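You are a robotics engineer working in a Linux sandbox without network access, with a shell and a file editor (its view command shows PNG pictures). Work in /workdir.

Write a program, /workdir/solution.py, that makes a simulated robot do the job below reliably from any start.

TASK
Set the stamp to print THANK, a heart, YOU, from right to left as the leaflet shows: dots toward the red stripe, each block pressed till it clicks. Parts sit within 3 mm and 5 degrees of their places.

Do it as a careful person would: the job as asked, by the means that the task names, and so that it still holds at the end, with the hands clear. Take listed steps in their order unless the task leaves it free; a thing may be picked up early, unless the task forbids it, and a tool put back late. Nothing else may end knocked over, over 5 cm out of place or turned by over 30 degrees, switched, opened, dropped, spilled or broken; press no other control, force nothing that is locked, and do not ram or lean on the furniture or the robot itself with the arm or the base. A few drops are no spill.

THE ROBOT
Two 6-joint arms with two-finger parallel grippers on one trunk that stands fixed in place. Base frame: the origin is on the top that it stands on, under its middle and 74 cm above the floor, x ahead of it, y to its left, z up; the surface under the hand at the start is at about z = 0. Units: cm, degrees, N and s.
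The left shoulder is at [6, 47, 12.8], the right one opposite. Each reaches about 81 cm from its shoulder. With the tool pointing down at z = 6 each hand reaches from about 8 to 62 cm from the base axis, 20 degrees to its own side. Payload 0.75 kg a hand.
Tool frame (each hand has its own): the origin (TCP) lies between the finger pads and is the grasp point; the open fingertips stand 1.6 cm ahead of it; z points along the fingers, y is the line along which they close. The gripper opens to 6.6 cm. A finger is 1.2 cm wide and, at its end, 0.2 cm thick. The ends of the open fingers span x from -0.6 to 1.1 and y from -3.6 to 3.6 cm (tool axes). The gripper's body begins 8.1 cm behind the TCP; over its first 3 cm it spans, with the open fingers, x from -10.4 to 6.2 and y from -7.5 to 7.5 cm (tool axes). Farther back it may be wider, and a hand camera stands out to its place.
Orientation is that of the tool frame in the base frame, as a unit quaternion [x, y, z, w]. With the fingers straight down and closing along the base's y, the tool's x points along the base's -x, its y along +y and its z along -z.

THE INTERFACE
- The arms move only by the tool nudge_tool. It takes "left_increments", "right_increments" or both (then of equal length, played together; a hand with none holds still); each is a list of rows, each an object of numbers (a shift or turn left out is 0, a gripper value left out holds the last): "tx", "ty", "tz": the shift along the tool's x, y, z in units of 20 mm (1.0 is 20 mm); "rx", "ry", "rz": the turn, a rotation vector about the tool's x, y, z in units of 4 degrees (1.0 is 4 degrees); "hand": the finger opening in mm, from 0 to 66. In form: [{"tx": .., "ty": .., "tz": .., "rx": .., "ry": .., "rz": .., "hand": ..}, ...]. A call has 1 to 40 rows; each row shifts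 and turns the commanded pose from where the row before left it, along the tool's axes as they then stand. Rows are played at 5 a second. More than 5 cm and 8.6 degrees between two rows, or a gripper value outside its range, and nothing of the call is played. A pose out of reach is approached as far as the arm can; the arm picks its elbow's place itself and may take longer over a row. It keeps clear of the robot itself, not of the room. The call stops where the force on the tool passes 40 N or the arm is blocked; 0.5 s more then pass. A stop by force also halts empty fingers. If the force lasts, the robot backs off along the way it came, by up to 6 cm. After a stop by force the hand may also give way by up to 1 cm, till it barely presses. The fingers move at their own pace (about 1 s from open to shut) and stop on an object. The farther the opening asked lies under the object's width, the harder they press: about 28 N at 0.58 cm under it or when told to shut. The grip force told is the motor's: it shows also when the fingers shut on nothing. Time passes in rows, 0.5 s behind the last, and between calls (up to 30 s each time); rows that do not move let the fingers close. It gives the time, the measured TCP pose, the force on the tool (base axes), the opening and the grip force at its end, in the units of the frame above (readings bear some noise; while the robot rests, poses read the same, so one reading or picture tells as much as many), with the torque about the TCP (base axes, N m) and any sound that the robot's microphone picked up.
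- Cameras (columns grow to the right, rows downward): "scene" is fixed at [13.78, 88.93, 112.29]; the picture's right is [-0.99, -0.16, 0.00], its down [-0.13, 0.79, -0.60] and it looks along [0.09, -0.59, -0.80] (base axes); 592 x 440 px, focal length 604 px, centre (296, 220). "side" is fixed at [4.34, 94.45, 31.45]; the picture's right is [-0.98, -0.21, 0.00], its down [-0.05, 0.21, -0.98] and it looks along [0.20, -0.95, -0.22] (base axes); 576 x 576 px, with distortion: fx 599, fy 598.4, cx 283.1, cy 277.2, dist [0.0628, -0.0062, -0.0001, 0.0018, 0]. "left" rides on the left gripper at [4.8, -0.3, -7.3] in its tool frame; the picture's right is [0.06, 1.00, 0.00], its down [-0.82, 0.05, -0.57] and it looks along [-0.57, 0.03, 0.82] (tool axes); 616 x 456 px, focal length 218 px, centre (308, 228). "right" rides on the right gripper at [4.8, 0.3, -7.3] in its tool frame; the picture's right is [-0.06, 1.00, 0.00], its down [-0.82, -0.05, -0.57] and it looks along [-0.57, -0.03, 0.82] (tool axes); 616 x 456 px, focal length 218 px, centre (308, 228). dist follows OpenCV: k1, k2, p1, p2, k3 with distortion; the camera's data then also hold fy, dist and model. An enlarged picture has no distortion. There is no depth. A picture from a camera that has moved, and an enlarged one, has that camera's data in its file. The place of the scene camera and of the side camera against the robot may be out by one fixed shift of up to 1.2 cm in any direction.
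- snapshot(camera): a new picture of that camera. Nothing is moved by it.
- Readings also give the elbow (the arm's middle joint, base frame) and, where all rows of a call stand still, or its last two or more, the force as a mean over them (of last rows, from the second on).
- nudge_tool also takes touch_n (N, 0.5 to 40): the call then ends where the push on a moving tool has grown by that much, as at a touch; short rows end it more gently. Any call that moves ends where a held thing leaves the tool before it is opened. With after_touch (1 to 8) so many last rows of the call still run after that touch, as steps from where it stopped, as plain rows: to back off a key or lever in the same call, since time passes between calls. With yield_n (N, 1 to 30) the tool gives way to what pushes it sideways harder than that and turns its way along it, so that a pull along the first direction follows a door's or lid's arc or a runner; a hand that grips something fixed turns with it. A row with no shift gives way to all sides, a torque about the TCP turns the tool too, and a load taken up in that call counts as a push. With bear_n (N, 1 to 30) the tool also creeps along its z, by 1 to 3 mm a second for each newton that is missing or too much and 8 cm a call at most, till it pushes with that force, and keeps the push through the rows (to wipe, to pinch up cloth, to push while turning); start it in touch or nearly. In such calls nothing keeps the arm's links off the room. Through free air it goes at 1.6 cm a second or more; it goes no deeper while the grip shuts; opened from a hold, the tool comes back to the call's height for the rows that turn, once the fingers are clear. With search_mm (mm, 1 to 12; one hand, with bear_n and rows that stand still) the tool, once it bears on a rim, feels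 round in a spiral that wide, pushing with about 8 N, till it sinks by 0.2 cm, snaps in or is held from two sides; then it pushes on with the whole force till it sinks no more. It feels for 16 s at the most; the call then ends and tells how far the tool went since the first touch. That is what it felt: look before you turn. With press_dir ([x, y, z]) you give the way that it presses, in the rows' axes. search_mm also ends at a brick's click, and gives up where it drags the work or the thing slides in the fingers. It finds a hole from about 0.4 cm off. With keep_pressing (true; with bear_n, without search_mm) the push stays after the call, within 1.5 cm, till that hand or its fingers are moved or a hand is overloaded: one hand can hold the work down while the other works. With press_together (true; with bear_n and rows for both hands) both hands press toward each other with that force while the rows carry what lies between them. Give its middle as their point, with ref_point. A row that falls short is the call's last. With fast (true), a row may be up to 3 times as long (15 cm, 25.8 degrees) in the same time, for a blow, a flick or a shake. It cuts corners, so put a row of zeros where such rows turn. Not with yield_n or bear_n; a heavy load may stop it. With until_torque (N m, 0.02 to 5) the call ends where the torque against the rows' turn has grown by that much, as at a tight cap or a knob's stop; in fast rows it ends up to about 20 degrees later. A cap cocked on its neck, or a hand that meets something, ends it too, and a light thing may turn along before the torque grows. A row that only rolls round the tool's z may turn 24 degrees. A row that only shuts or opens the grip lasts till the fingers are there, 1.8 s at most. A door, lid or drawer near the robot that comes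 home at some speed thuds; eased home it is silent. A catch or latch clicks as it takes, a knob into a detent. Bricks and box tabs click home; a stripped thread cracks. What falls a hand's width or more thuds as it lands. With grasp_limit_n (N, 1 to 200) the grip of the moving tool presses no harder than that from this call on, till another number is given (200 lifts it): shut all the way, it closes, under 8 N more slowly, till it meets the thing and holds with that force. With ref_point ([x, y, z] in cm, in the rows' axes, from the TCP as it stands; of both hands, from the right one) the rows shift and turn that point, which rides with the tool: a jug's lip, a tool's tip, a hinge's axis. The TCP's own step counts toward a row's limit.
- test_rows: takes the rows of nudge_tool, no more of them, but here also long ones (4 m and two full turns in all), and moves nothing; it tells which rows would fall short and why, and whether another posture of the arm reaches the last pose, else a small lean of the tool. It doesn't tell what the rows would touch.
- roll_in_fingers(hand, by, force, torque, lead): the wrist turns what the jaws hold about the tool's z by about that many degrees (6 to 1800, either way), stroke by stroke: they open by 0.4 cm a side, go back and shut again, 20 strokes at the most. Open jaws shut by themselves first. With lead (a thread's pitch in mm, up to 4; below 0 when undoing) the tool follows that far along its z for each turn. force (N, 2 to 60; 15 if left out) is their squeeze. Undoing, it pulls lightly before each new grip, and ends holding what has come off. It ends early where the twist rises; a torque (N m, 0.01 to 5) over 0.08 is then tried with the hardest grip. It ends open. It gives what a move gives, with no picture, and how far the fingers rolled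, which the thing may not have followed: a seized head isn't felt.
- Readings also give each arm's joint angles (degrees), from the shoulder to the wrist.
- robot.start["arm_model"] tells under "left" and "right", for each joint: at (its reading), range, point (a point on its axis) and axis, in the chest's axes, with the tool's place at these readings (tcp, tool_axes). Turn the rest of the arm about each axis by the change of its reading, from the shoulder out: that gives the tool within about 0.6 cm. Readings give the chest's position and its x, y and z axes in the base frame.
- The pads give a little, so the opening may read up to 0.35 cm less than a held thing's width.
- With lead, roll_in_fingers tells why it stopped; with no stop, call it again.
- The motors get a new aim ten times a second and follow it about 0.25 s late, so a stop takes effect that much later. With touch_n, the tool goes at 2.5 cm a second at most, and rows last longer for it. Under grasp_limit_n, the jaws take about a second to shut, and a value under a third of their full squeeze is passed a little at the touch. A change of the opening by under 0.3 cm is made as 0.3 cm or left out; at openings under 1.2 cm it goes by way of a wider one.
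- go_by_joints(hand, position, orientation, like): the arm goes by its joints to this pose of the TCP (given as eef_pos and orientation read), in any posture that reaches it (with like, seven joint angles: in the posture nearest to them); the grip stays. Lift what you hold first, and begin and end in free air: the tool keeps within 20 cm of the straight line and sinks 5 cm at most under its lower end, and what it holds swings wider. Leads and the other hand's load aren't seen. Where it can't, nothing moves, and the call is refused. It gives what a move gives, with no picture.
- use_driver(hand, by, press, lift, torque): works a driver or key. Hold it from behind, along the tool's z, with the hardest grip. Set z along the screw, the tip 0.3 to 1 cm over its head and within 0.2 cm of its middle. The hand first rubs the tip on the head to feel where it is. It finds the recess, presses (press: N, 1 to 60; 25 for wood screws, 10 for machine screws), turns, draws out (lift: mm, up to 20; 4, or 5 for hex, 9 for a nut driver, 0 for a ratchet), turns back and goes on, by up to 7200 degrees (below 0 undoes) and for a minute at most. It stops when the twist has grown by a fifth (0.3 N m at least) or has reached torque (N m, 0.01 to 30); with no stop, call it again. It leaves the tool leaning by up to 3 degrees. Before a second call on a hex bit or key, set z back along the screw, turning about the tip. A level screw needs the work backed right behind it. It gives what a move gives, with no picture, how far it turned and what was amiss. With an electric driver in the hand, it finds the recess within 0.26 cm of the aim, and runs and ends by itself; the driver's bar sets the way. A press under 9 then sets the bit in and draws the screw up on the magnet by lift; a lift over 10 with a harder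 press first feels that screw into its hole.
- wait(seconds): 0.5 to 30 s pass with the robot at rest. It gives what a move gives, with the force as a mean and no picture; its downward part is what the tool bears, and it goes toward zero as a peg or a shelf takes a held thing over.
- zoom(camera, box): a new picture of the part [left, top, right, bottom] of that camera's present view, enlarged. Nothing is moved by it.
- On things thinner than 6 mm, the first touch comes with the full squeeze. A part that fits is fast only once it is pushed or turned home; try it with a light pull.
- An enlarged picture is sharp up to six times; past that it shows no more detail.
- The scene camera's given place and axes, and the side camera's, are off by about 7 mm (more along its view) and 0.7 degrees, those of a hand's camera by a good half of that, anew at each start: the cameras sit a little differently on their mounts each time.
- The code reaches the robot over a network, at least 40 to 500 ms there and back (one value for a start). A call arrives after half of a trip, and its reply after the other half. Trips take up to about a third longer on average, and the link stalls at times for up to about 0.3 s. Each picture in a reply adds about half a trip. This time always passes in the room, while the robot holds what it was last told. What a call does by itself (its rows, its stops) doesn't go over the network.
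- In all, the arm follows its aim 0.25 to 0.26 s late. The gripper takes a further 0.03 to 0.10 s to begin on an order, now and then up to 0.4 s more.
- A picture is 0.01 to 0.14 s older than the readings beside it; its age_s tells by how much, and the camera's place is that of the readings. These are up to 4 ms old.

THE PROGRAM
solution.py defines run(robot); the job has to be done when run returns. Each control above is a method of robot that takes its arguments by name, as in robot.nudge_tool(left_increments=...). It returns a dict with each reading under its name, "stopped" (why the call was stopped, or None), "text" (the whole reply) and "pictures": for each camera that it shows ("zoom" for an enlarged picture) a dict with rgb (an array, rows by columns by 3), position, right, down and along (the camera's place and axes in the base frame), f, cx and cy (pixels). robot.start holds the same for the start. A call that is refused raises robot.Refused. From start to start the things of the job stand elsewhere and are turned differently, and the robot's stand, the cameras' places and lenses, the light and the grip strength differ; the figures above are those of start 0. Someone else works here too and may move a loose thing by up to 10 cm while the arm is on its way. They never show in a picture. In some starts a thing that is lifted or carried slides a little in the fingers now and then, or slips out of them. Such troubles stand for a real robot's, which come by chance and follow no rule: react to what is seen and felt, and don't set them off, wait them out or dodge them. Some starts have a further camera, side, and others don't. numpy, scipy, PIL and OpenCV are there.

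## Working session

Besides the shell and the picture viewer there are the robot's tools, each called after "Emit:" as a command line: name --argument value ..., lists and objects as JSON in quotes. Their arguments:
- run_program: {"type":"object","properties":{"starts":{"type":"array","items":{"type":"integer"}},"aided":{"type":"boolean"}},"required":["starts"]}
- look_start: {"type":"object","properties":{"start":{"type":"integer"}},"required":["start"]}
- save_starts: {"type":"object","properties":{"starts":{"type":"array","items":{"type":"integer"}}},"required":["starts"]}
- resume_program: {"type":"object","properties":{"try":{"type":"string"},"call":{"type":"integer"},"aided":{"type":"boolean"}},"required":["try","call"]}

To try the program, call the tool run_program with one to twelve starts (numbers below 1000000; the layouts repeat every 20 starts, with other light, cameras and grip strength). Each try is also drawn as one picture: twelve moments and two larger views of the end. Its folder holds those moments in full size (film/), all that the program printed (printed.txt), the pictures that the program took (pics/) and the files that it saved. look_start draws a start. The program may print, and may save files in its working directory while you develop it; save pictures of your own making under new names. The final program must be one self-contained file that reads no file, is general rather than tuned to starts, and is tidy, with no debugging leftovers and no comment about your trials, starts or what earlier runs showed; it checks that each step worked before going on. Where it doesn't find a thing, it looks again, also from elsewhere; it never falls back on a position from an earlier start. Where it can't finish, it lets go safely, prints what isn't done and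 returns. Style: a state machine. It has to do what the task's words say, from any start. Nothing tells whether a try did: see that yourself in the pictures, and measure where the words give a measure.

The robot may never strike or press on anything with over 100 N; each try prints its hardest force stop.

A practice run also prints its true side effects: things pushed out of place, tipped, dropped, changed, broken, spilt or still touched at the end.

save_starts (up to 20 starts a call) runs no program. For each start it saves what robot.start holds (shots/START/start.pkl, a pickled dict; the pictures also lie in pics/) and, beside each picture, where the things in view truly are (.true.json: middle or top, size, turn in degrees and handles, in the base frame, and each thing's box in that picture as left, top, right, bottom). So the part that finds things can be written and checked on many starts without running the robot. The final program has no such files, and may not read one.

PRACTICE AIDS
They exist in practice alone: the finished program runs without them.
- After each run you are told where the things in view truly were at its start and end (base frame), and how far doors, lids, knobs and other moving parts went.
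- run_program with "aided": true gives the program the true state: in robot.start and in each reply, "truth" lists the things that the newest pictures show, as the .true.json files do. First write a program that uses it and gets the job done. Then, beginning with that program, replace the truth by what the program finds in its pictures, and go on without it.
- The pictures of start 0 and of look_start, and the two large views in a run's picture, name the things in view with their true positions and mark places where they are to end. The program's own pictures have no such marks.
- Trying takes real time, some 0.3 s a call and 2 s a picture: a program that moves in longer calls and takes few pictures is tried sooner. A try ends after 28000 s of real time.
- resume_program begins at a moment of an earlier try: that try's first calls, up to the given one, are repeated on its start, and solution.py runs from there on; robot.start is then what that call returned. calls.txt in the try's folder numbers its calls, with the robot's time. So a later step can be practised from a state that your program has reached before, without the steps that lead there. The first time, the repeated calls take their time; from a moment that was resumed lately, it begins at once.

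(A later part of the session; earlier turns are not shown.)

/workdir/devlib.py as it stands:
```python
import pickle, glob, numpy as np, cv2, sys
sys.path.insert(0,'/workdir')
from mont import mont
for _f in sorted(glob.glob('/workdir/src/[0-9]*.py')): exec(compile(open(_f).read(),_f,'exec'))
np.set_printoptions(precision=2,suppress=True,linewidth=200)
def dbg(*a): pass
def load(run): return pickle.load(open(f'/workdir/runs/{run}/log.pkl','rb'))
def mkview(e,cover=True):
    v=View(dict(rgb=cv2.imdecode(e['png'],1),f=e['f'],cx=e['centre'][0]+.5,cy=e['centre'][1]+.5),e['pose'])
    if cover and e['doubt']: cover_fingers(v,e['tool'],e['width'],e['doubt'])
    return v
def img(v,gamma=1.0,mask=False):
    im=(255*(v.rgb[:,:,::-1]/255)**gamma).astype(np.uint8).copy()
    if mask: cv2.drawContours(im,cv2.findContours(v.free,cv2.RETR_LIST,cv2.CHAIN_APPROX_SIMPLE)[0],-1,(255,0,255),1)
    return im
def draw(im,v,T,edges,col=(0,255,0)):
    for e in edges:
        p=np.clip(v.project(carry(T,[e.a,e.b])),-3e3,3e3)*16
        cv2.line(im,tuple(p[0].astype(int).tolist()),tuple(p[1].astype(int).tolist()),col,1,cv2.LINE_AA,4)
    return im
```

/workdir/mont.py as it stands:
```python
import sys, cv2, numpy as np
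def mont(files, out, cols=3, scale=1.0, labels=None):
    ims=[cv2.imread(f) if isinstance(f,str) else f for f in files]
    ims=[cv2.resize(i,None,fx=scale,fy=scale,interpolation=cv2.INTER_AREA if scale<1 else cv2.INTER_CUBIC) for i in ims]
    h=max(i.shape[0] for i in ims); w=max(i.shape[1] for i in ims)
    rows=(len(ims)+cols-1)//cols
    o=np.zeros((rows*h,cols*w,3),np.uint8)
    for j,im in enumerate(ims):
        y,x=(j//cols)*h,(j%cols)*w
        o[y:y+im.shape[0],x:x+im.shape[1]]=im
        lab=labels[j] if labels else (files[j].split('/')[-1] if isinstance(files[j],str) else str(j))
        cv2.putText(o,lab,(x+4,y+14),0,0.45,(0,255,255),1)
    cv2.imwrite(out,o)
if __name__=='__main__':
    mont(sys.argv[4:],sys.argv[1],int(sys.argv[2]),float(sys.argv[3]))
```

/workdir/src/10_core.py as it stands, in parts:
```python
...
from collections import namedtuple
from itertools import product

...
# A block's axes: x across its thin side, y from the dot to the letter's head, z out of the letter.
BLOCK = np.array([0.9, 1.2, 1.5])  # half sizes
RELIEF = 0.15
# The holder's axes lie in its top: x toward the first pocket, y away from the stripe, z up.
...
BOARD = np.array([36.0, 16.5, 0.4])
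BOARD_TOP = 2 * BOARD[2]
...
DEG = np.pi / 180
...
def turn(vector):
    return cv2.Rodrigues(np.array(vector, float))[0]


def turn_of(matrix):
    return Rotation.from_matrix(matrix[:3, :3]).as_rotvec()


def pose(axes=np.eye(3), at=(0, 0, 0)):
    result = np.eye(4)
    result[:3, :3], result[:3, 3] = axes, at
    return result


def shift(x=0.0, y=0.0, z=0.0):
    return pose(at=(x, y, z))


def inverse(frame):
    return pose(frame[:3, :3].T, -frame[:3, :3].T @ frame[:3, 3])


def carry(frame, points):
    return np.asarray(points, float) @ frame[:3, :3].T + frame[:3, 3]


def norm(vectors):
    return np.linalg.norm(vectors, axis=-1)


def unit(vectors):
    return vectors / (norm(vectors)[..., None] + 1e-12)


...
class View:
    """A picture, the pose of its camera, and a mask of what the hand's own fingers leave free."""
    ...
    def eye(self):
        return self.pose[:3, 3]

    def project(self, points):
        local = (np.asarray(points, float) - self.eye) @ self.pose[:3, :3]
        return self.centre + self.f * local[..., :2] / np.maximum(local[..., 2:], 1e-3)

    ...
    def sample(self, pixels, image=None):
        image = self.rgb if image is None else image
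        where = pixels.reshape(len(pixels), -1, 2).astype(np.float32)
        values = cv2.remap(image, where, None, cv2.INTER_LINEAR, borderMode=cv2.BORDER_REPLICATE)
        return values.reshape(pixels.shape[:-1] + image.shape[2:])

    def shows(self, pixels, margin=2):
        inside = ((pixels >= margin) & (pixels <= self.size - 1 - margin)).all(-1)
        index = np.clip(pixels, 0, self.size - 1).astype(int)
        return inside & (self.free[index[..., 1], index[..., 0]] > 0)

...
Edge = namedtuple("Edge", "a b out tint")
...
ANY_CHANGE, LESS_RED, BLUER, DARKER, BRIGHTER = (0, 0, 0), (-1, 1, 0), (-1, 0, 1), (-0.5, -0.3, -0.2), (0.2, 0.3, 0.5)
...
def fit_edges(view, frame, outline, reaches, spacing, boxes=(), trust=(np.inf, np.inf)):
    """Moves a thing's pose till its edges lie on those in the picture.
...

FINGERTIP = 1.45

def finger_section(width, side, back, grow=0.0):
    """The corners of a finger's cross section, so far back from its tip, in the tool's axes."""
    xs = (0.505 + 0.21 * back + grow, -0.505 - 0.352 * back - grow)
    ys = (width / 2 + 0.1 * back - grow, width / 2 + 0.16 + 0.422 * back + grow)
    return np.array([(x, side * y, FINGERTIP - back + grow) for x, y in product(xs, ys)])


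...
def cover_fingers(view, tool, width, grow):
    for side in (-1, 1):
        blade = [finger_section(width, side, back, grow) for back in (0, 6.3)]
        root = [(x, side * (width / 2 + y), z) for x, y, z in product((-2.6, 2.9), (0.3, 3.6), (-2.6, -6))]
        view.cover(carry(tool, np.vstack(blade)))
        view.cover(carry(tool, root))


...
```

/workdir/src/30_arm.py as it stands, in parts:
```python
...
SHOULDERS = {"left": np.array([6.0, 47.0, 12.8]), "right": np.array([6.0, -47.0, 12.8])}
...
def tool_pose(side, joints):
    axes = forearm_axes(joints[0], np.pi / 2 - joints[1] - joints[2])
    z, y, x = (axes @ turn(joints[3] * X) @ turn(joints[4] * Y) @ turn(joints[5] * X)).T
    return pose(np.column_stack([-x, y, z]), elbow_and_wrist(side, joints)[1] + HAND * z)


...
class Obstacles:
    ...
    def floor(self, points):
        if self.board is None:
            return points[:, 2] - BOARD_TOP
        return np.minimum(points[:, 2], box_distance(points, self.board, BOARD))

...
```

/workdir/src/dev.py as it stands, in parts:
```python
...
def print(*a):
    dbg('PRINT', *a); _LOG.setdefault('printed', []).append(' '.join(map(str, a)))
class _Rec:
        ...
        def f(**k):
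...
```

View /workdir/v/gl.jpg

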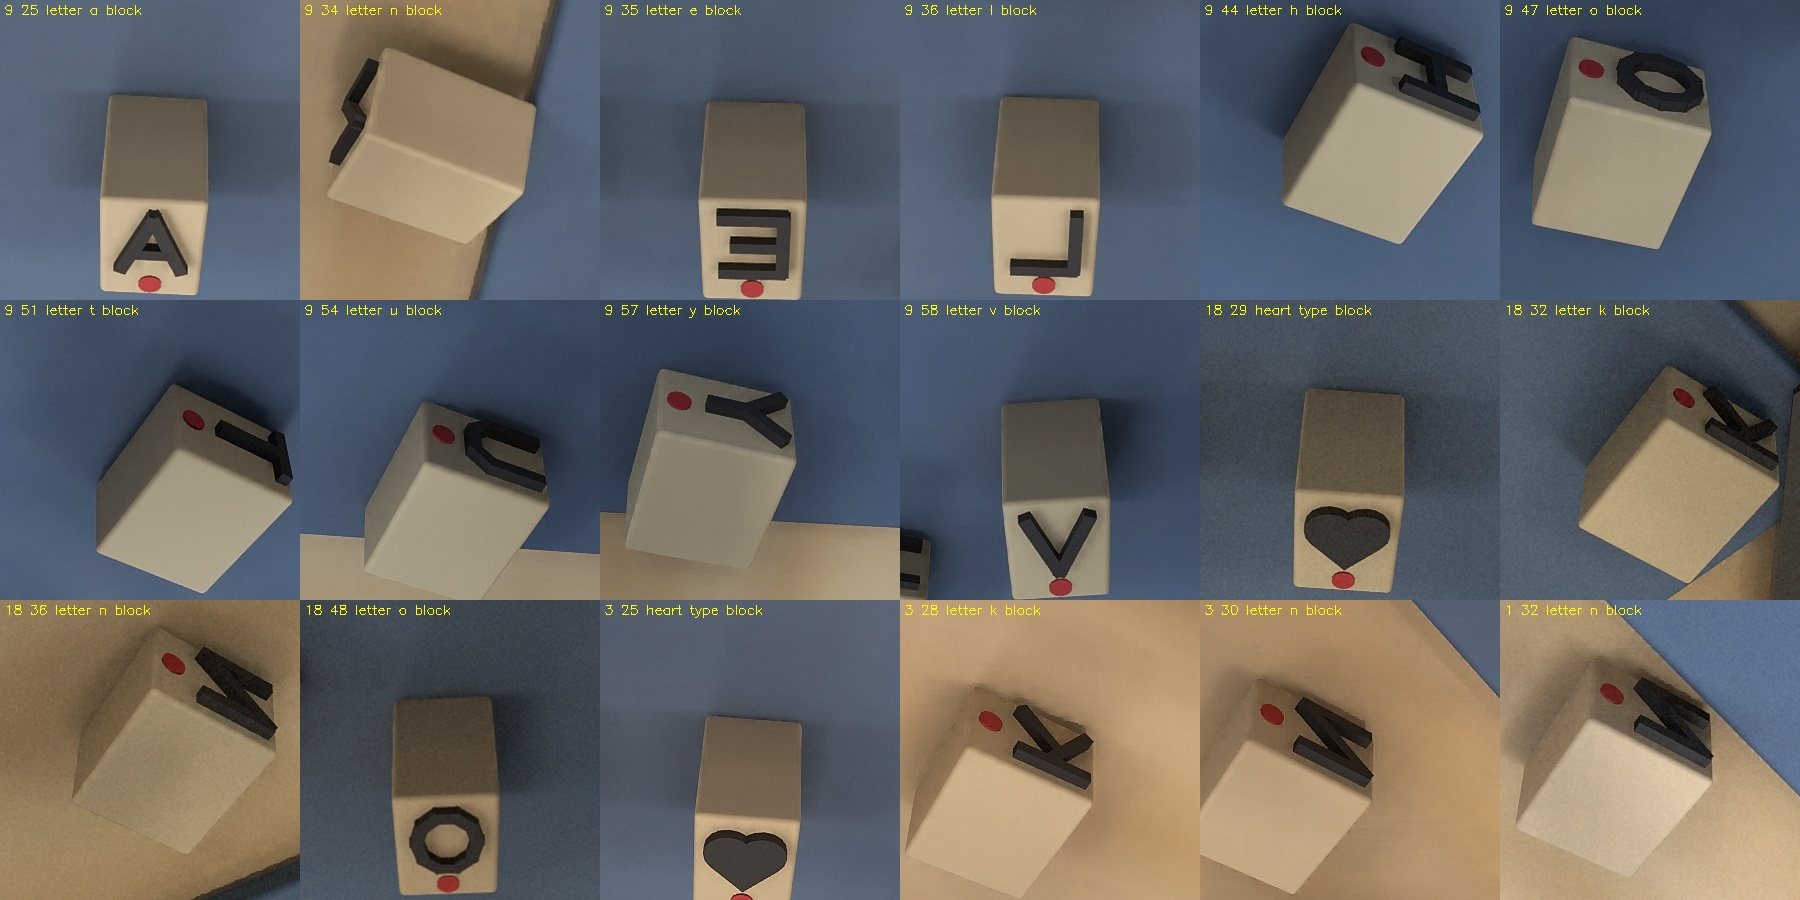

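```bash
cd /workdir
python3 - <<'E'
import re
p='/workdir/src/10_core.py'; s=open(p).read()
s=s.replace('FINGERTIP = 1.45','FINGERTIP = 1.55')
s=s.replace('xs = (0.505 + 0.21 * back + grow, -0.505 - 0.352 * back - grow)','xs = (0.855 + 0.21 * back + grow, -0.155 - 0.352 * back - grow)')
s=s.replace('''        root = [(x, side * (width / 2 + y), z) for x, y, z in product((-2.6, 2.9), (0.3, 3.6), (-2.6, -6))]''','''        root = [(x, side * (width / 2 + y), z) for x, y, z in product((-2.2, 2.4), (0.4, 3.6), (-3.4, -6))]''')
open(p,'w').write(s)
E
cat > src/20_blocks.py <<'E'


# ---------------------------------------------------------------- finding blocks

ROUNDING = 0.08
FACES = np.vstack([np.eye(3), -np.eye(3)])
SEAMS = np.array([(a, b) for a, b in combinations(FACES, 2) if a @ b == 0])  # each edge, by its two faces
SEAM_POINTS = BLOCK * (SEAMS.sum(1)[:, None] + np.cross(SEAMS[:, 0], SEAMS[:, 1])[:, None] * [[-0.6], [0], [0.6]])
FACE_POINTS = BLOCK * np.array([[face + 0.75 * (a * np.roll(face, 1) + b * np.roll(face, 2))
                                 for a, b in product((-1, 1), repeat=2)] for face in FACES])
STANCES = (np.eye(3), turn(np.pi / 2 * Y), turn(np.pi / 2 * X))


def block_outline(eye, reach):
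    edges = []
    for a, b in SEAMS:
        along, middle = np.cross(a, b), (a + b) * (BLOCK - ROUNDING)
        facing = sorted(unit(eye - face * BLOCK) @ face for face in (a, b))
        if facing[1] > 0 and not 0 < facing[0] < 0.15:
            out = unit(a + b if facing[0] > 0 else np.cross(along, eye - middle))
            out *= np.sign(out @ (a + b))
            middle, half = middle + ROUNDING * out, along * (BLOCK - 0.15)
            edges.append(Edge(middle - half, middle + half, out, ANY_CHANGE))
    return edges


def blurred(image, sigma):
    return cv2.GaussianBlur(image.astype(np.float32), (0, 0), sigma)


def edge_field(rgb, free):
    """The sharp edges of a picture, faint or strong alike, as vectors at twice their normal's angle."""
    logs = np.log(blurred(rgb, 0.7) + 12)
    layers = np.dstack([logs.mean(2), 1.2 * (logs[..., 0] - logs[..., 2])])
    field = ((np.gradient(layers, axis=1) + 1j * np.gradient(layers, axis=0)) ** 2).sum(2)
    size = np.sqrt(np.abs(field))
    ridge = np.maximum(size - blurred(size, 2), 0)
    field *= ridge / (0.7 * cv2.dilate(ridge, np.ones((3, 3))) + 0.3 * ridge + 0.006) / (size ** 2 + 1e-9)
    return np.dstack([field.real, field.imag]) * cv2.erode(free.astype(np.uint8), np.ones((5, 5)))[..., None]


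def beige(rgb):
    red, green, blue = np.moveaxis(blurred(rgb, 0.7) + 3, 2, 0)
    return (red > 1.02 * blue) & (red < 1.6 * green) & (green > 0.98 * blue) & (red > 0.22 * np.percentile(red, 98))


def patch_of(view, at, span=10, scale=12):
    """The part of a view round a point, seen straight on, with so many pixels to the cm."""
    along, distance, count = unit(at - view.eye), norm(at - view.eye), span * scale
    right = unit(np.cross(view.pose[:3, 1], along))
    axes = np.column_stack([right, np.cross(along, right), along])
    pixels = view.project(at + (np.indices((count, count)).T - (count - 1) / 2) / scale @ axes[:, :2].T)
    rgb = view.sample(pixels, blurred(view.rgb, 0.4 * view.f / distance / scale))
    patch = View({"rgb": rgb, "f": scale * distance, "cx": count / 2, "cy": count / 2}, pose(axes, view.eye))
    patch.free = view.shows(pixels).astype(np.uint8)
    return patch


def block_scores(patch, maps, axes, middles):
    """How well a block in each of these poses would explain a patch's edges and colours."""
    facing = np.einsum("ni,nij->nj", patch.eye - middles, axes) @ FACES.T - np.tile(BLOCK, 2)
    facing = np.maximum(facing / norm(patch.eye - middles)[:, None], 0)
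    sides = facing[:, (SEAMS @ FACES.T).argmax(2)]
    points = np.vstack([SEAM_POINTS.reshape(-1, 3), FACE_POINTS.reshape(-1, 3)])
    pixels = patch.project(points @ axes.transpose(0, 2, 1) + middles[:, None])
    values = patch.sample(pixels, maps)
    seams, faces = values[:, :36].reshape(-1, 12, 3, 4).mean(2), values[:, 36:].reshape(-1, 6, 4, 4).mean(2)
    runs = (pixels[:, 2:36:3] - pixels[:, :36:3]) @ np.array([1, 1j]) + 1e-6
    matches = -((seams[..., 0] - 1j * seams[..., 1]) * (runs / np.abs(runs)) ** 2).real
    weights = np.abs(runs) * np.where(sides.min(2) > 0, np.minimum(3 * sides.min(2), 0.7), sides.max(2) > 0)
    edges = (weights * matches).sum(1) / (weights * (0.3 + 0.7 * seams[..., 3])).sum(1)
    return edges * (facing * faces[..., 2]).sum(1) / facing.sum(1)


Found = namedtuple("Found", "pose score")


def locate_block(view, near, radius, floor):
    """The likeliest pose of a block within the radius of a point; floor(points) tells the height there."""
    patch = patch_of(view, near, span=int(2 * radius + 7))
    field, colour = edge_field(patch.rgb, patch.free), beige(patch.rgb) | (patch.free == 0)
    coarse, fine = (np.dstack([blurred(field, sigma) * (0.6 + sigma), blurred(colour, 1), patch.free]).astype(np.float32)
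                    for sigma in (2, 0.8))
    steps = np.arange(-radius, radius + 0.01, 0.35)
    spots = near + np.array([(x, y, 0) for x, y in product(steps, steps) if np.hypot(x, y) <= radius])
    spots[:, 2] = floor(spots)
    rng, best = np.random.default_rng(0), Found(None, 0.0)
    for stance in STANCES:
        turned = np.array([turn(yaw * Z) @ stance for yaw in np.arange(0, 180, 15) * DEG])
        axes = np.repeat(turned, len(spots), 0)
        middles = np.tile(spots + np.abs(stance[2]) @ BLOCK * Z, (len(turned), 1))
        scores = block_scores(patch, coarse, axes, middles)
        for spread in (1, 1, 0.8, 0.6, 0.45, 0.3, 0.2):
            order = np.argsort(-scores)[:int(3 + 12 * spread)]
            picks = np.r_[order, rng.choice(order, 250)]
            moves = rng.normal(size=(len(picks), 6)) * spread * (np.arange(len(picks)) >= len(order))[:, None]
            axes = Rotation.from_rotvec(moves[:, :3] * 6 * DEG).as_matrix() @ axes[picks]
            middles = middles[picks] + 0.12 * moves[:, 3:5] @ patch.pose[:3, :2].T
            tilts = np.arccos(np.minimum(np.abs(axes[:, 2]).max(1), 1))
            scores = block_scores(patch, coarse if spread > 0.7 else fine, axes, middles) * (1 - 0.15 * tilts)
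        if scores.max() > best.score:
            best = Found(pose(axes[scores.argmax()], middles[scores.argmax()]), scores.max())
    return best


def fit_block(view, guess, boxes=(), trust=(6 * DEG, 0.5), slack=0.15):
    scale = view.f / norm(guess[:3, 3] - view.eye)
    reaches = [max(2, round(share * slack * scale)) for share in (1, 0.6, 0.4, 0.3)]
    return fit_edges(view, guess, block_outline, reaches, 0.08, boxes, trust)
E
sed -i 's/^from itertools import product/from itertools import combinations, product/' src/10_core.py
cat >> devlib.py <<'E'
def load005(s):
    """run 005 with the poses put right"""
    L=load(f'005_start{s}'); H,S=pickle.load(open('/workdir/cal005.pkl','rb'))[s]; M=shift(.35,0,.1)
    off={}
    for side in SHOULDERS:
        def err(p):
            rows=[p/(5*DEG)]
            for sd,m,seen,cov,mount,n in S:
                if sd!=side: continue
                pr=inverse(tool_pose(side,m+p)@M@mount)@H
                rows.append(np.linalg.cholesky(np.linalg.inv(cov+np.diag(np.repeat([.15*DEG,.05],3)**2))).T@np.r_[turn_of(pr@inverse(seen)),pr[:3,3]-seen[:3,3]])
            return np.concatenate(rows)
        off[side]=least_squares(err,np.zeros(6),loss='soft_l1').x
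    for e in L['views']:
        e['tool']=tool_pose(e['side'],e['motors']+off[e['side']]); e['pose']=e['tool']@M@e['mount']
    L['holder']=H; L['board']=H@shift(0,8.5,-2.6)
    return L
def drawblock(im,v,T,col=(0,255,0)): return draw(im,v,T,block_outline(carry(inverse(T),v.eye),2),col)
def floor_of(board): return lambda p: BOARD_TOP*(np.abs(carry(inverse(board),p)[...,:2])<BOARD[:2]).all(-1)
def crop(im,v,c,h=140):
    p=np.clip(v.project(c).astype(int),h,v.size-h); return im[p[1]-h:p[1]+h,p[0]-h:p[0]+h]
def tilt_of(T): return np.arccos(min(1,np.abs(T[2,:3]).max()))/DEG
E
cat > t4.py <<'E'
from devlib import *
import time
rng=np.random.default_rng(1); OUT=[]
for s in (9,18,3,1):
    L=load005(s); ims=[];labs=[]
    for e in L['views']:
        if e['tag'] in (None,'survey'): continue
        t=e['truth'][e['tag']]; v=mkview(e); c=np.array(t['centre'])
        if not v.shows(v.project(c),40): continue
        t0=time.time(); f=locate_block(v,c+np.r_[rng.normal(size=2)*.5,0],1.6,floor_of(L['board'])); dt=time.time()-t0
        g=fit_block(v,f.pose)
        d=g.pose[:3,3]-c; ray=unit(c-v.eye)
        lab=f"{e['n']} {e['tag'][:9]} {f.score:.2f} {g.share:.2f} t{tilt_of(g.pose):.0f}/{t['tilt']}"
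        print(s,lab,d,'%.2f'%(d@ray),np.abs(g.pose[2,:3]).argmax(),'%.2fs'%dt)
        OUT.append((s,e['n'],g.pose,e['tag']))
        ims.append(crop(drawblock(drawblock(img(v,.8),v,f.pose,(0,0,255)),v,g.pose),v,c)); labs.append(lab)
    mont(ims,f'v/fit{s}.jpg',8,.8,labs)
pickle.dump(OUT,open('fits005.pkl','wb'))
E
python3 t4.py > t4.out; head -64 t4.out
```

```text
9 25 letter a  0.79 0.73 t7/0 [-0.49 -0.01 -0.33] 0.58 1 0.06s
9 26 heart typ 0.82 0.87 t2/90 [-0.2  -0.01 -0.06] 0.18 0 0.05s
9 30 letter k  0.60 0.59 t14/90 [-1.01  0.13  0.97] -1.40 2 0.05s
9 31 letter k  0.61 0.77 t2/90 [-0.25 -0.05 -0.07] 0.21 0 0.05s
9 32 letter k  0.56 0.72 t2/90 [ 0.09 -0.21 -0.41] 0.46 0 0.05s
9 33 letter n  0.50 0.52 t13/90 [-0.46 -0.12 -0.43] 0.60 0 0.05s
9 34 letter n  0.67 0.67 t18/90 [ 0.18 -0.34 -0.32] 0.48 0 0.05s
9 35 letter e  0.78 0.79 t5/0 [-0.23 -0.04 -0.09] 0.22 2 0.05s
9 36 letter l  0.77 0.78 t5/0 [-0.16 -0.01 -0.05] 0.15 2 0.05s
9 42 letter h  0.78 0.91 t2/90 [-0.19 -0.18 -0.1 ] 0.15 0 0.05s
9 43 letter h  0.79 0.72 t0/90 [ 0.01  0.09 -0.02] 0.06 0 0.05s
9 44 letter h  0.54 0.70 t3/90 [-0.09 -0.02 -0.09] 0.02 0 0.05s
9 45 letter o  0.71 0.70 t19/90 [-0.77 -0.73  0.85] -1.32 2 0.05s
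9 46 letter o  0.64 0.73 t4/90 [-0.17 -0.1  -0.01] 0.07 0 0.05s
9 47 letter o  0.54 0.46 t3/90 [-0.02 -0.29 -0.27] 0.31 0 0.05s
9 48 letter t  0.70 0.88 t2/90 [-0.22 -0.13 -0.13] -0.04 0 0.05s
9 49 letter t  0.84 0.73 t5/90 [-0.83 -0.   -0.45] 0.90 0 0.05s
9 50 letter t  0.57 0.69 t3/90 [-0.34 -0.14  0.04] -0.02 0 0.05s
9 51 letter t  0.60 0.73 t4/90 [-0.32  0.08 -0.04] 0.17 0 0.05s
9 52 letter u  0.75 0.84 t0/90 [-0.17  0.08 -0.04] 0.06 0 0.05s
9 53 letter u  0.62 0.74 t2/90 [-0.15 -0.01  0.02] -0.11 0 0.05s
9 54 letter u  0.50 0.78 t3/90 [-0.3   0.08  0.01] 0.18 0 0.05s
9 55 letter y  0.82 0.80 t2/90 [-0.41  0.05 -0.04] 0.30 0 0.05s
9 56 letter y  0.68 0.74 t4/90 [-0.3  -0.09  0.02] -0.04 0 0.05s
9 57 letter y  0.47 0.67 t10/90 [-0.38 -0.22 -0.03] 0.14 0 0.05s
9 58 letter v  0.72 0.83 t5/0 [-0.35  0.08 -0.  ] 0.24 1 0.05s
18 25 letter a  0.83 0.92 t1/90 [ 0.11 -0.07 -0.01] -0.06 0 0.05s
18 26 letter a  0.84 0.85 t2/90 [ 0.29 -0.04  0.08] 0.02 0 0.05s
18 27 letter a  0.68 0.83 t2/90 [0.13 0.01 0.02] 0.04 0 0.05s
18 28 letter a  0.67 0.72 t2/90 [ 0.1  -0.18 -0.14] 0.14 0 0.05s
18 29 heart typ 0.77 0.74 t8/0 [-0.18 -0.13 -0.35] 0.37 1 0.05s
18 30 letter k  0.78 0.72 t1/90 [0.1  0.   0.15] -0.13 0 0.05s
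18 31 letter k  0.64 0.71 t2/90 [ 0.2  -0.13 -0.17] 0.08 0 0.05s
18 32 letter k  0.57 0.68 t2/90 [ 0.33  0.31 -0.28] 0.49 0 0.05s
18 33 letter n  0.74 0.84 t2/90 [ 0.05 -0.07  0.04] -0.04 0 0.05s
18 34 letter n  0.56 0.72 t2/90 [-0.    0.12 -0.07] 0.10 0 0.04s
18 35 letter n  0.54 0.86 t5/90 [ 0.   -0.12 -0.07] -0.00 0 0.04s
18 36 letter n  0.47 0.71 t4/90 [0.02 0.06 0.11] -0.10 0 0.05s
18 37 letter e  0.79 0.80 t4/0 [ 0.16 -0.12 -0.07] -0.05 2 0.05s
18 38 letter l  0.80 0.80 t4/0 [ 0.15 -0.07  0.02] -0.12 2 0.04s
18 44 letter h  0.79 0.89 t2/90 [-0.22  0.01 -0.15] 0.22 0 0.05s
18 45 letter h  0.81 0.83 t2/90 [-0.17  0.01 -0.07] -0.02 0 0.05s
18 46 letter h  0.69 0.78 t1/90 [-0.06  0.01 -0.02] 0.06 0 0.05s
18 47 letter h  0.60 0.54 t2/90 [-0.09 -0.07 -0.12] 0.06 0 0.05s
18 48 letter o  0.79 0.81 t4/0 [-0.23  0.01 -0.21] 0.31 2 0.04s
18 49 letter t  0.77 0.77 t1/90 [-0.3  -0.1  -0.05] -0.13 0 0.04s
18 50 letter t  0.69 0.61 t2/90 [-0.27 -0.07 -0.15] 0.27 0 0.05s
18 51 letter t  0.58 0.60 t2/90 [-0.2  -0.16 -0.04] -0.05 0 0.04s
18 52 letter u  0.80 0.91 t2/90 [-0.2   0.06  0.02] -0.14 0 0.04s
18 53 letter u  0.79 0.85 t2/90 [-0.11  0.28 -0.06] 0.11 0 0.04s
18 54 letter u  0.61 0.78 t4/90 [-0.19  0.34  0.08] -0.32 0 0.05s
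18 55 letter u  0.59 0.65 t3/90 [-0.16  0.27 -0.25] 0.39 0 0.05s
18 56 letter y  0.55 0.63 t22/90 [0.06 0.2  0.52] -0.43 1 0.05s
18 57 letter y  0.65 0.66 t14/90 [-1.51  0.16  1.09] -1.82 2 0.05s
18 58 letter y  0.64 0.75 t5/90 [-0.23 -0.11  0.04] -0.04 0 0.05s
18 59 letter y  0.60 0.74 t2/90 [-0.27 -0.05 -0.18] 0.11 0 0.05s
18 60 letter v  0.80 0.80 t4/0 [-0.24  0.09 -0.15] 0.27 2 0.04s
3 24 letter a  0.80 0.77 t6/0 [-0.16  0.05 -0.19] 0.25 1 0.06s
3 25 heart typ 0.78 0.69 t7/0 [-0.31  0.07 -0.43] 0.53 1 0.05s
3 26 letter k  0.60 0.75 t2/90 [-0.28 -0.17  0.14] 0.01 0 0.05s
3 27 letter k  0.66 0.67 t4/90 [-0.3   0.05  0.04] -0.20 0 0.05s
3 28 letter k  0.55 0.76 t3/90 [-0.17 -0.05  0.12] 0.03 0 0.05s
3 29 letter n  0.63 0.83 t2/90 [-0.02 -0.16  0.03] 0.07 0 0.05s
3 30 letter n  0.54 0.75 t1/90 [-0.37 -0.24 -0.19] 0.43 0 0.05s
```

View /workdir/v/fit9.jpg

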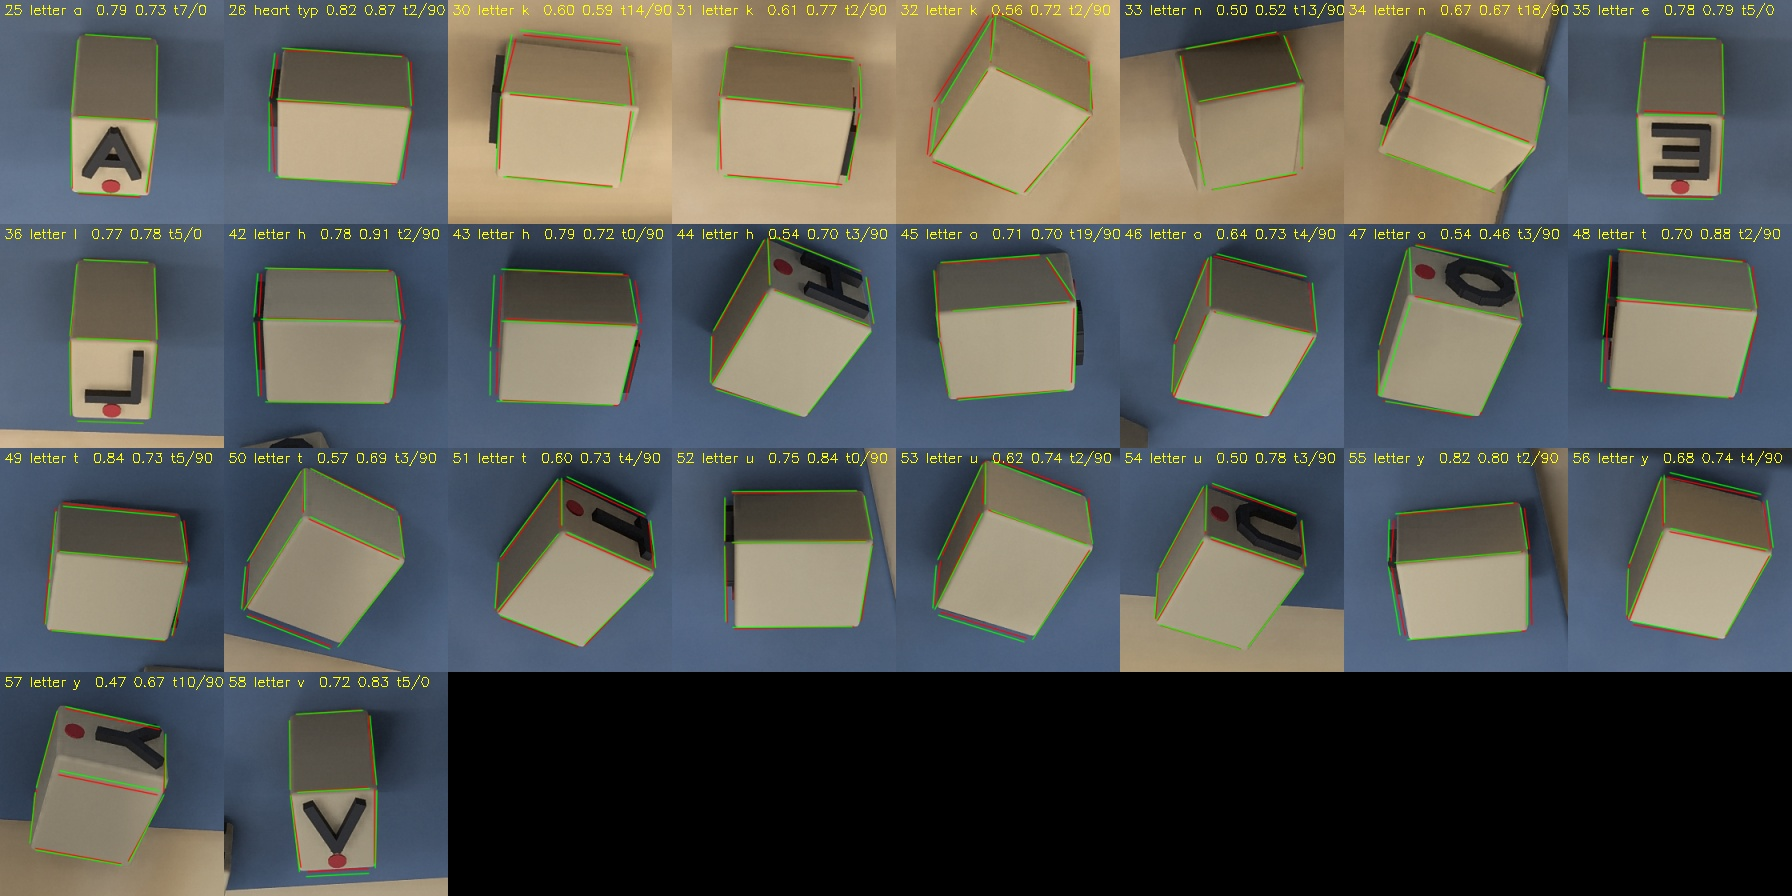

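```bash
cd /workdir; sed -i 's/^BLOCK = np.array(\[0.9, 1.2, 1.5\])/BLOCK = np.array([0.9, 1.2, 1.4])/; s/^RELIEF = 0.15/RELIEF = 0.2/' src/10_core.py; python3 t4.py > t4.out; awk '{print}' t4.out | python3 -c "
import sys,re
for l in sys.stdin:
    m=re.search(r' ([\d.]+) ([\d.]+) t(\d+)/(\d+) \[(.*)\] (\S+) (\d)',l)
    if int(m[3])>3 or abs(float(m[6]))>.3 or (m[7]=='2')!=(m[4]=='0') or m[7]=='1' or float(m[2])<.75: print(l,end='')
"; wc -l t4.out
```

```text
9 33 letter n  0.49 0.46 t16/90 [-0.24 -0.06 -0.2 ] 0.30 0 0.05s
9 34 letter n  0.67 0.83 t17/90 [ 0.18 -0.32 -0.29] 0.44 0 0.05s
18 31 letter k  0.73 0.91 t2/90 [0.45 0.06 0.24] -0.43 0 0.05s
18 56 letter y  0.58 0.58 t22/90 [0.14 0.25 0.58] -0.53 1 0.05s
3 48 letter t  0.70 0.88 t1/90 [ 0.43 -0.35 -0.05] -0.31 0 0.05s
3 53 letter y  0.66 0.85 t0/90 [-0.09 -0.17  0.5 ] -0.48 0 0.05s
3 55 letter y  0.71 0.80 t1/90 [-0.47  0.02  0.4 ] -0.57 0 0.05s
1 48 letter t  0.81 0.97 t2/90 [-0.37 -0.27 -0.09] 0.38 0 0.05s
109 t4.out
```

View /workdir/v/fit1.jpg

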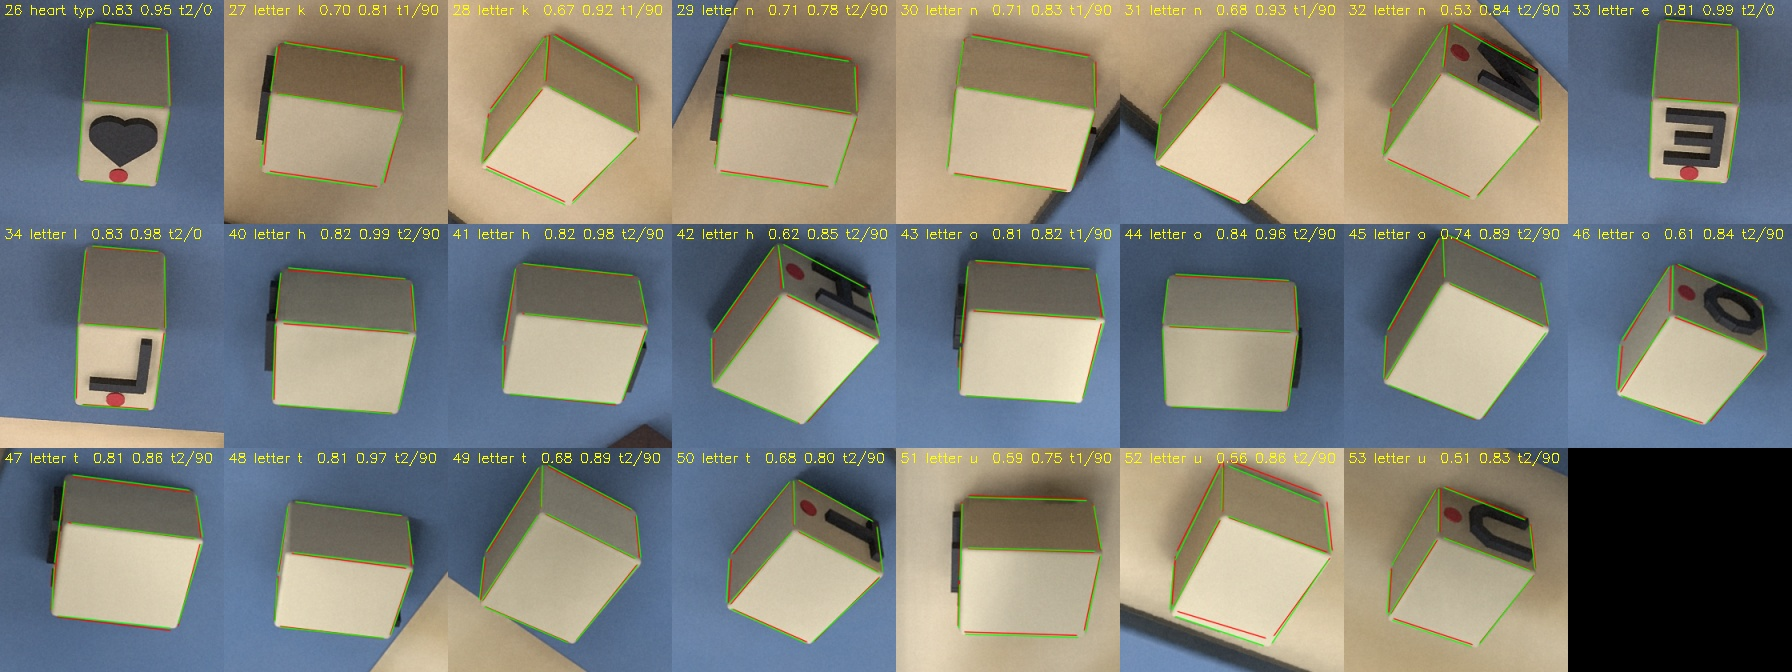

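```bash
cd /workdir; cat > t5.py <<'E'
from devlib import *
F=pickle.load(open('fits005.pkl','rb')); LL={s:load005(s) for s in (9,18,3,1)}
def outl(which,inset):
    def f(eye,reach):
        E=[]
        for a,b in SEAMS:
            along, middle = np.cross(a, b), (a + b) * (BLOCK - ROUNDING)
            facing = sorted(unit(eye - face * BLOCK) @ face for face in (a, b))
            if facing[1] > 0 and not 0 < facing[0] < 0.15:
                if facing[0]>0 and which=='sil': continue
                out = unit(a + b if facing[0] > 0 else np.cross(along, eye - middle)); out *= np.sign(out @ (a + b))
                middle, half = middle + (ROUNDING-inset) * out, along * (BLOCK - 0.15)
                E.append(Edge(middle - half, middle + half, out, ANY_CHANGE))
        return E
    return f
for which,inset in (('all',0),('sil',0),('sil',.01),('sil',-.01)):
    R=[]
    for s,n,T,tag in F:
        e=LL[s]['views'][n]; t=e['truth'][tag]; c=np.array(t['centre'])
        if tilt_of(T)>5 or abs(c[2]-1.7)>.05 and t['tilt']: continue
        v=mkview(e); g=fit_edges(v,T,outl(which,inset),(4,3,2),.08,(),(6*DEG,.5)); T=g.pose
        k=np.abs(T[2,:3]).argmax(); up=T[:3,k]*np.sign(T[2,k]); ray=unit(c-v.eye); r=unit(np.cross(ray,Z)); fw=np.cross(Z,r)
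        R.append([k,up@fw/DEG,up@r/DEG,(T[2,3]-.8-BLOCK[k])/ray[2],g.share])
    R=np.array(R)
    for k in (0,2): print(which,inset,k,(R[:,0]==k).sum(),np.median(R[R[:,0]==k],0)[1:],R[R[:,0]==k].std(0)[1:])
# glyphs
ims=[];labs=[]
for s,n,T,tag in F:
    e=LL[s]['views'][n]; v=mkview(e)
    for flip in (np.eye(3),turn(np.pi*X)):
        for spin in (np.eye(3),turn(np.pi*Z)):
            Q=T@pose(flip@spin); eye=carry(inverse(Q),v.eye)
            if unit(eye)[2]<.45: continue
            col=v.sample(v.project(carry(Q,[[0,-.88,1.41]])))[0]
            if col[0]>2*col[1] and tag not in labs:
                xs=np.arange(-1,1,.01); ys=np.arange(1.3,-1.3,-.01); P=np.stack([*np.meshgrid(xs,ys),np.full((len(ys),len(xs)),1.6)],-1)
                im=(255*(v.sample(v.project(carry(Q,P)))[:,:,::-1]/255)**.5).astype(np.uint8).copy()
                im=cv2.resize(im,None,fx=1.5,fy=1.5)
                im[15::30,::4]=(0,255,0); im[::4,0::30]=(0,255,0); im[195,::2]=(0,0,255); im[::2,150]=(0,0,255)
                ims.append(im); labs.append(tag)
mont(ims,'v/gl.jpg',6,1,labs)
E
python3 t5.py
```

```text
all 0 0 65 [-1.46 -0.18  0.03  0.92] [0.77 0.81 0.16 0.06]
all 0 2 17 [-1.93  0.03 -0.05  0.99] [0.28 0.3  0.08 0.01]
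sil 0 0 65 [-0.02 -0.22  0.02  0.98] [0.91 0.47 0.16 0.06]
sil 0 2 17 [-2.28  0.03 -0.05  0.99] [0.43 0.31 0.09 0.01]
sil 0.01 0 65 [ 0.01 -0.25 -0.09  0.98] [0.87 0.48 0.16 0.06]
sil 0.01 2 17 [-3.35  0.1  -0.21  0.99] [0.63 0.37 0.09 0.02]
sil -0.01 0 65 [-0.07 -0.2   0.13  0.97] [0.97 0.47 0.16 0.06]
sil -0.01 2 17 [-1.21  0.01  0.1   0.99] [0.35 0.25 0.08 0.01]
```

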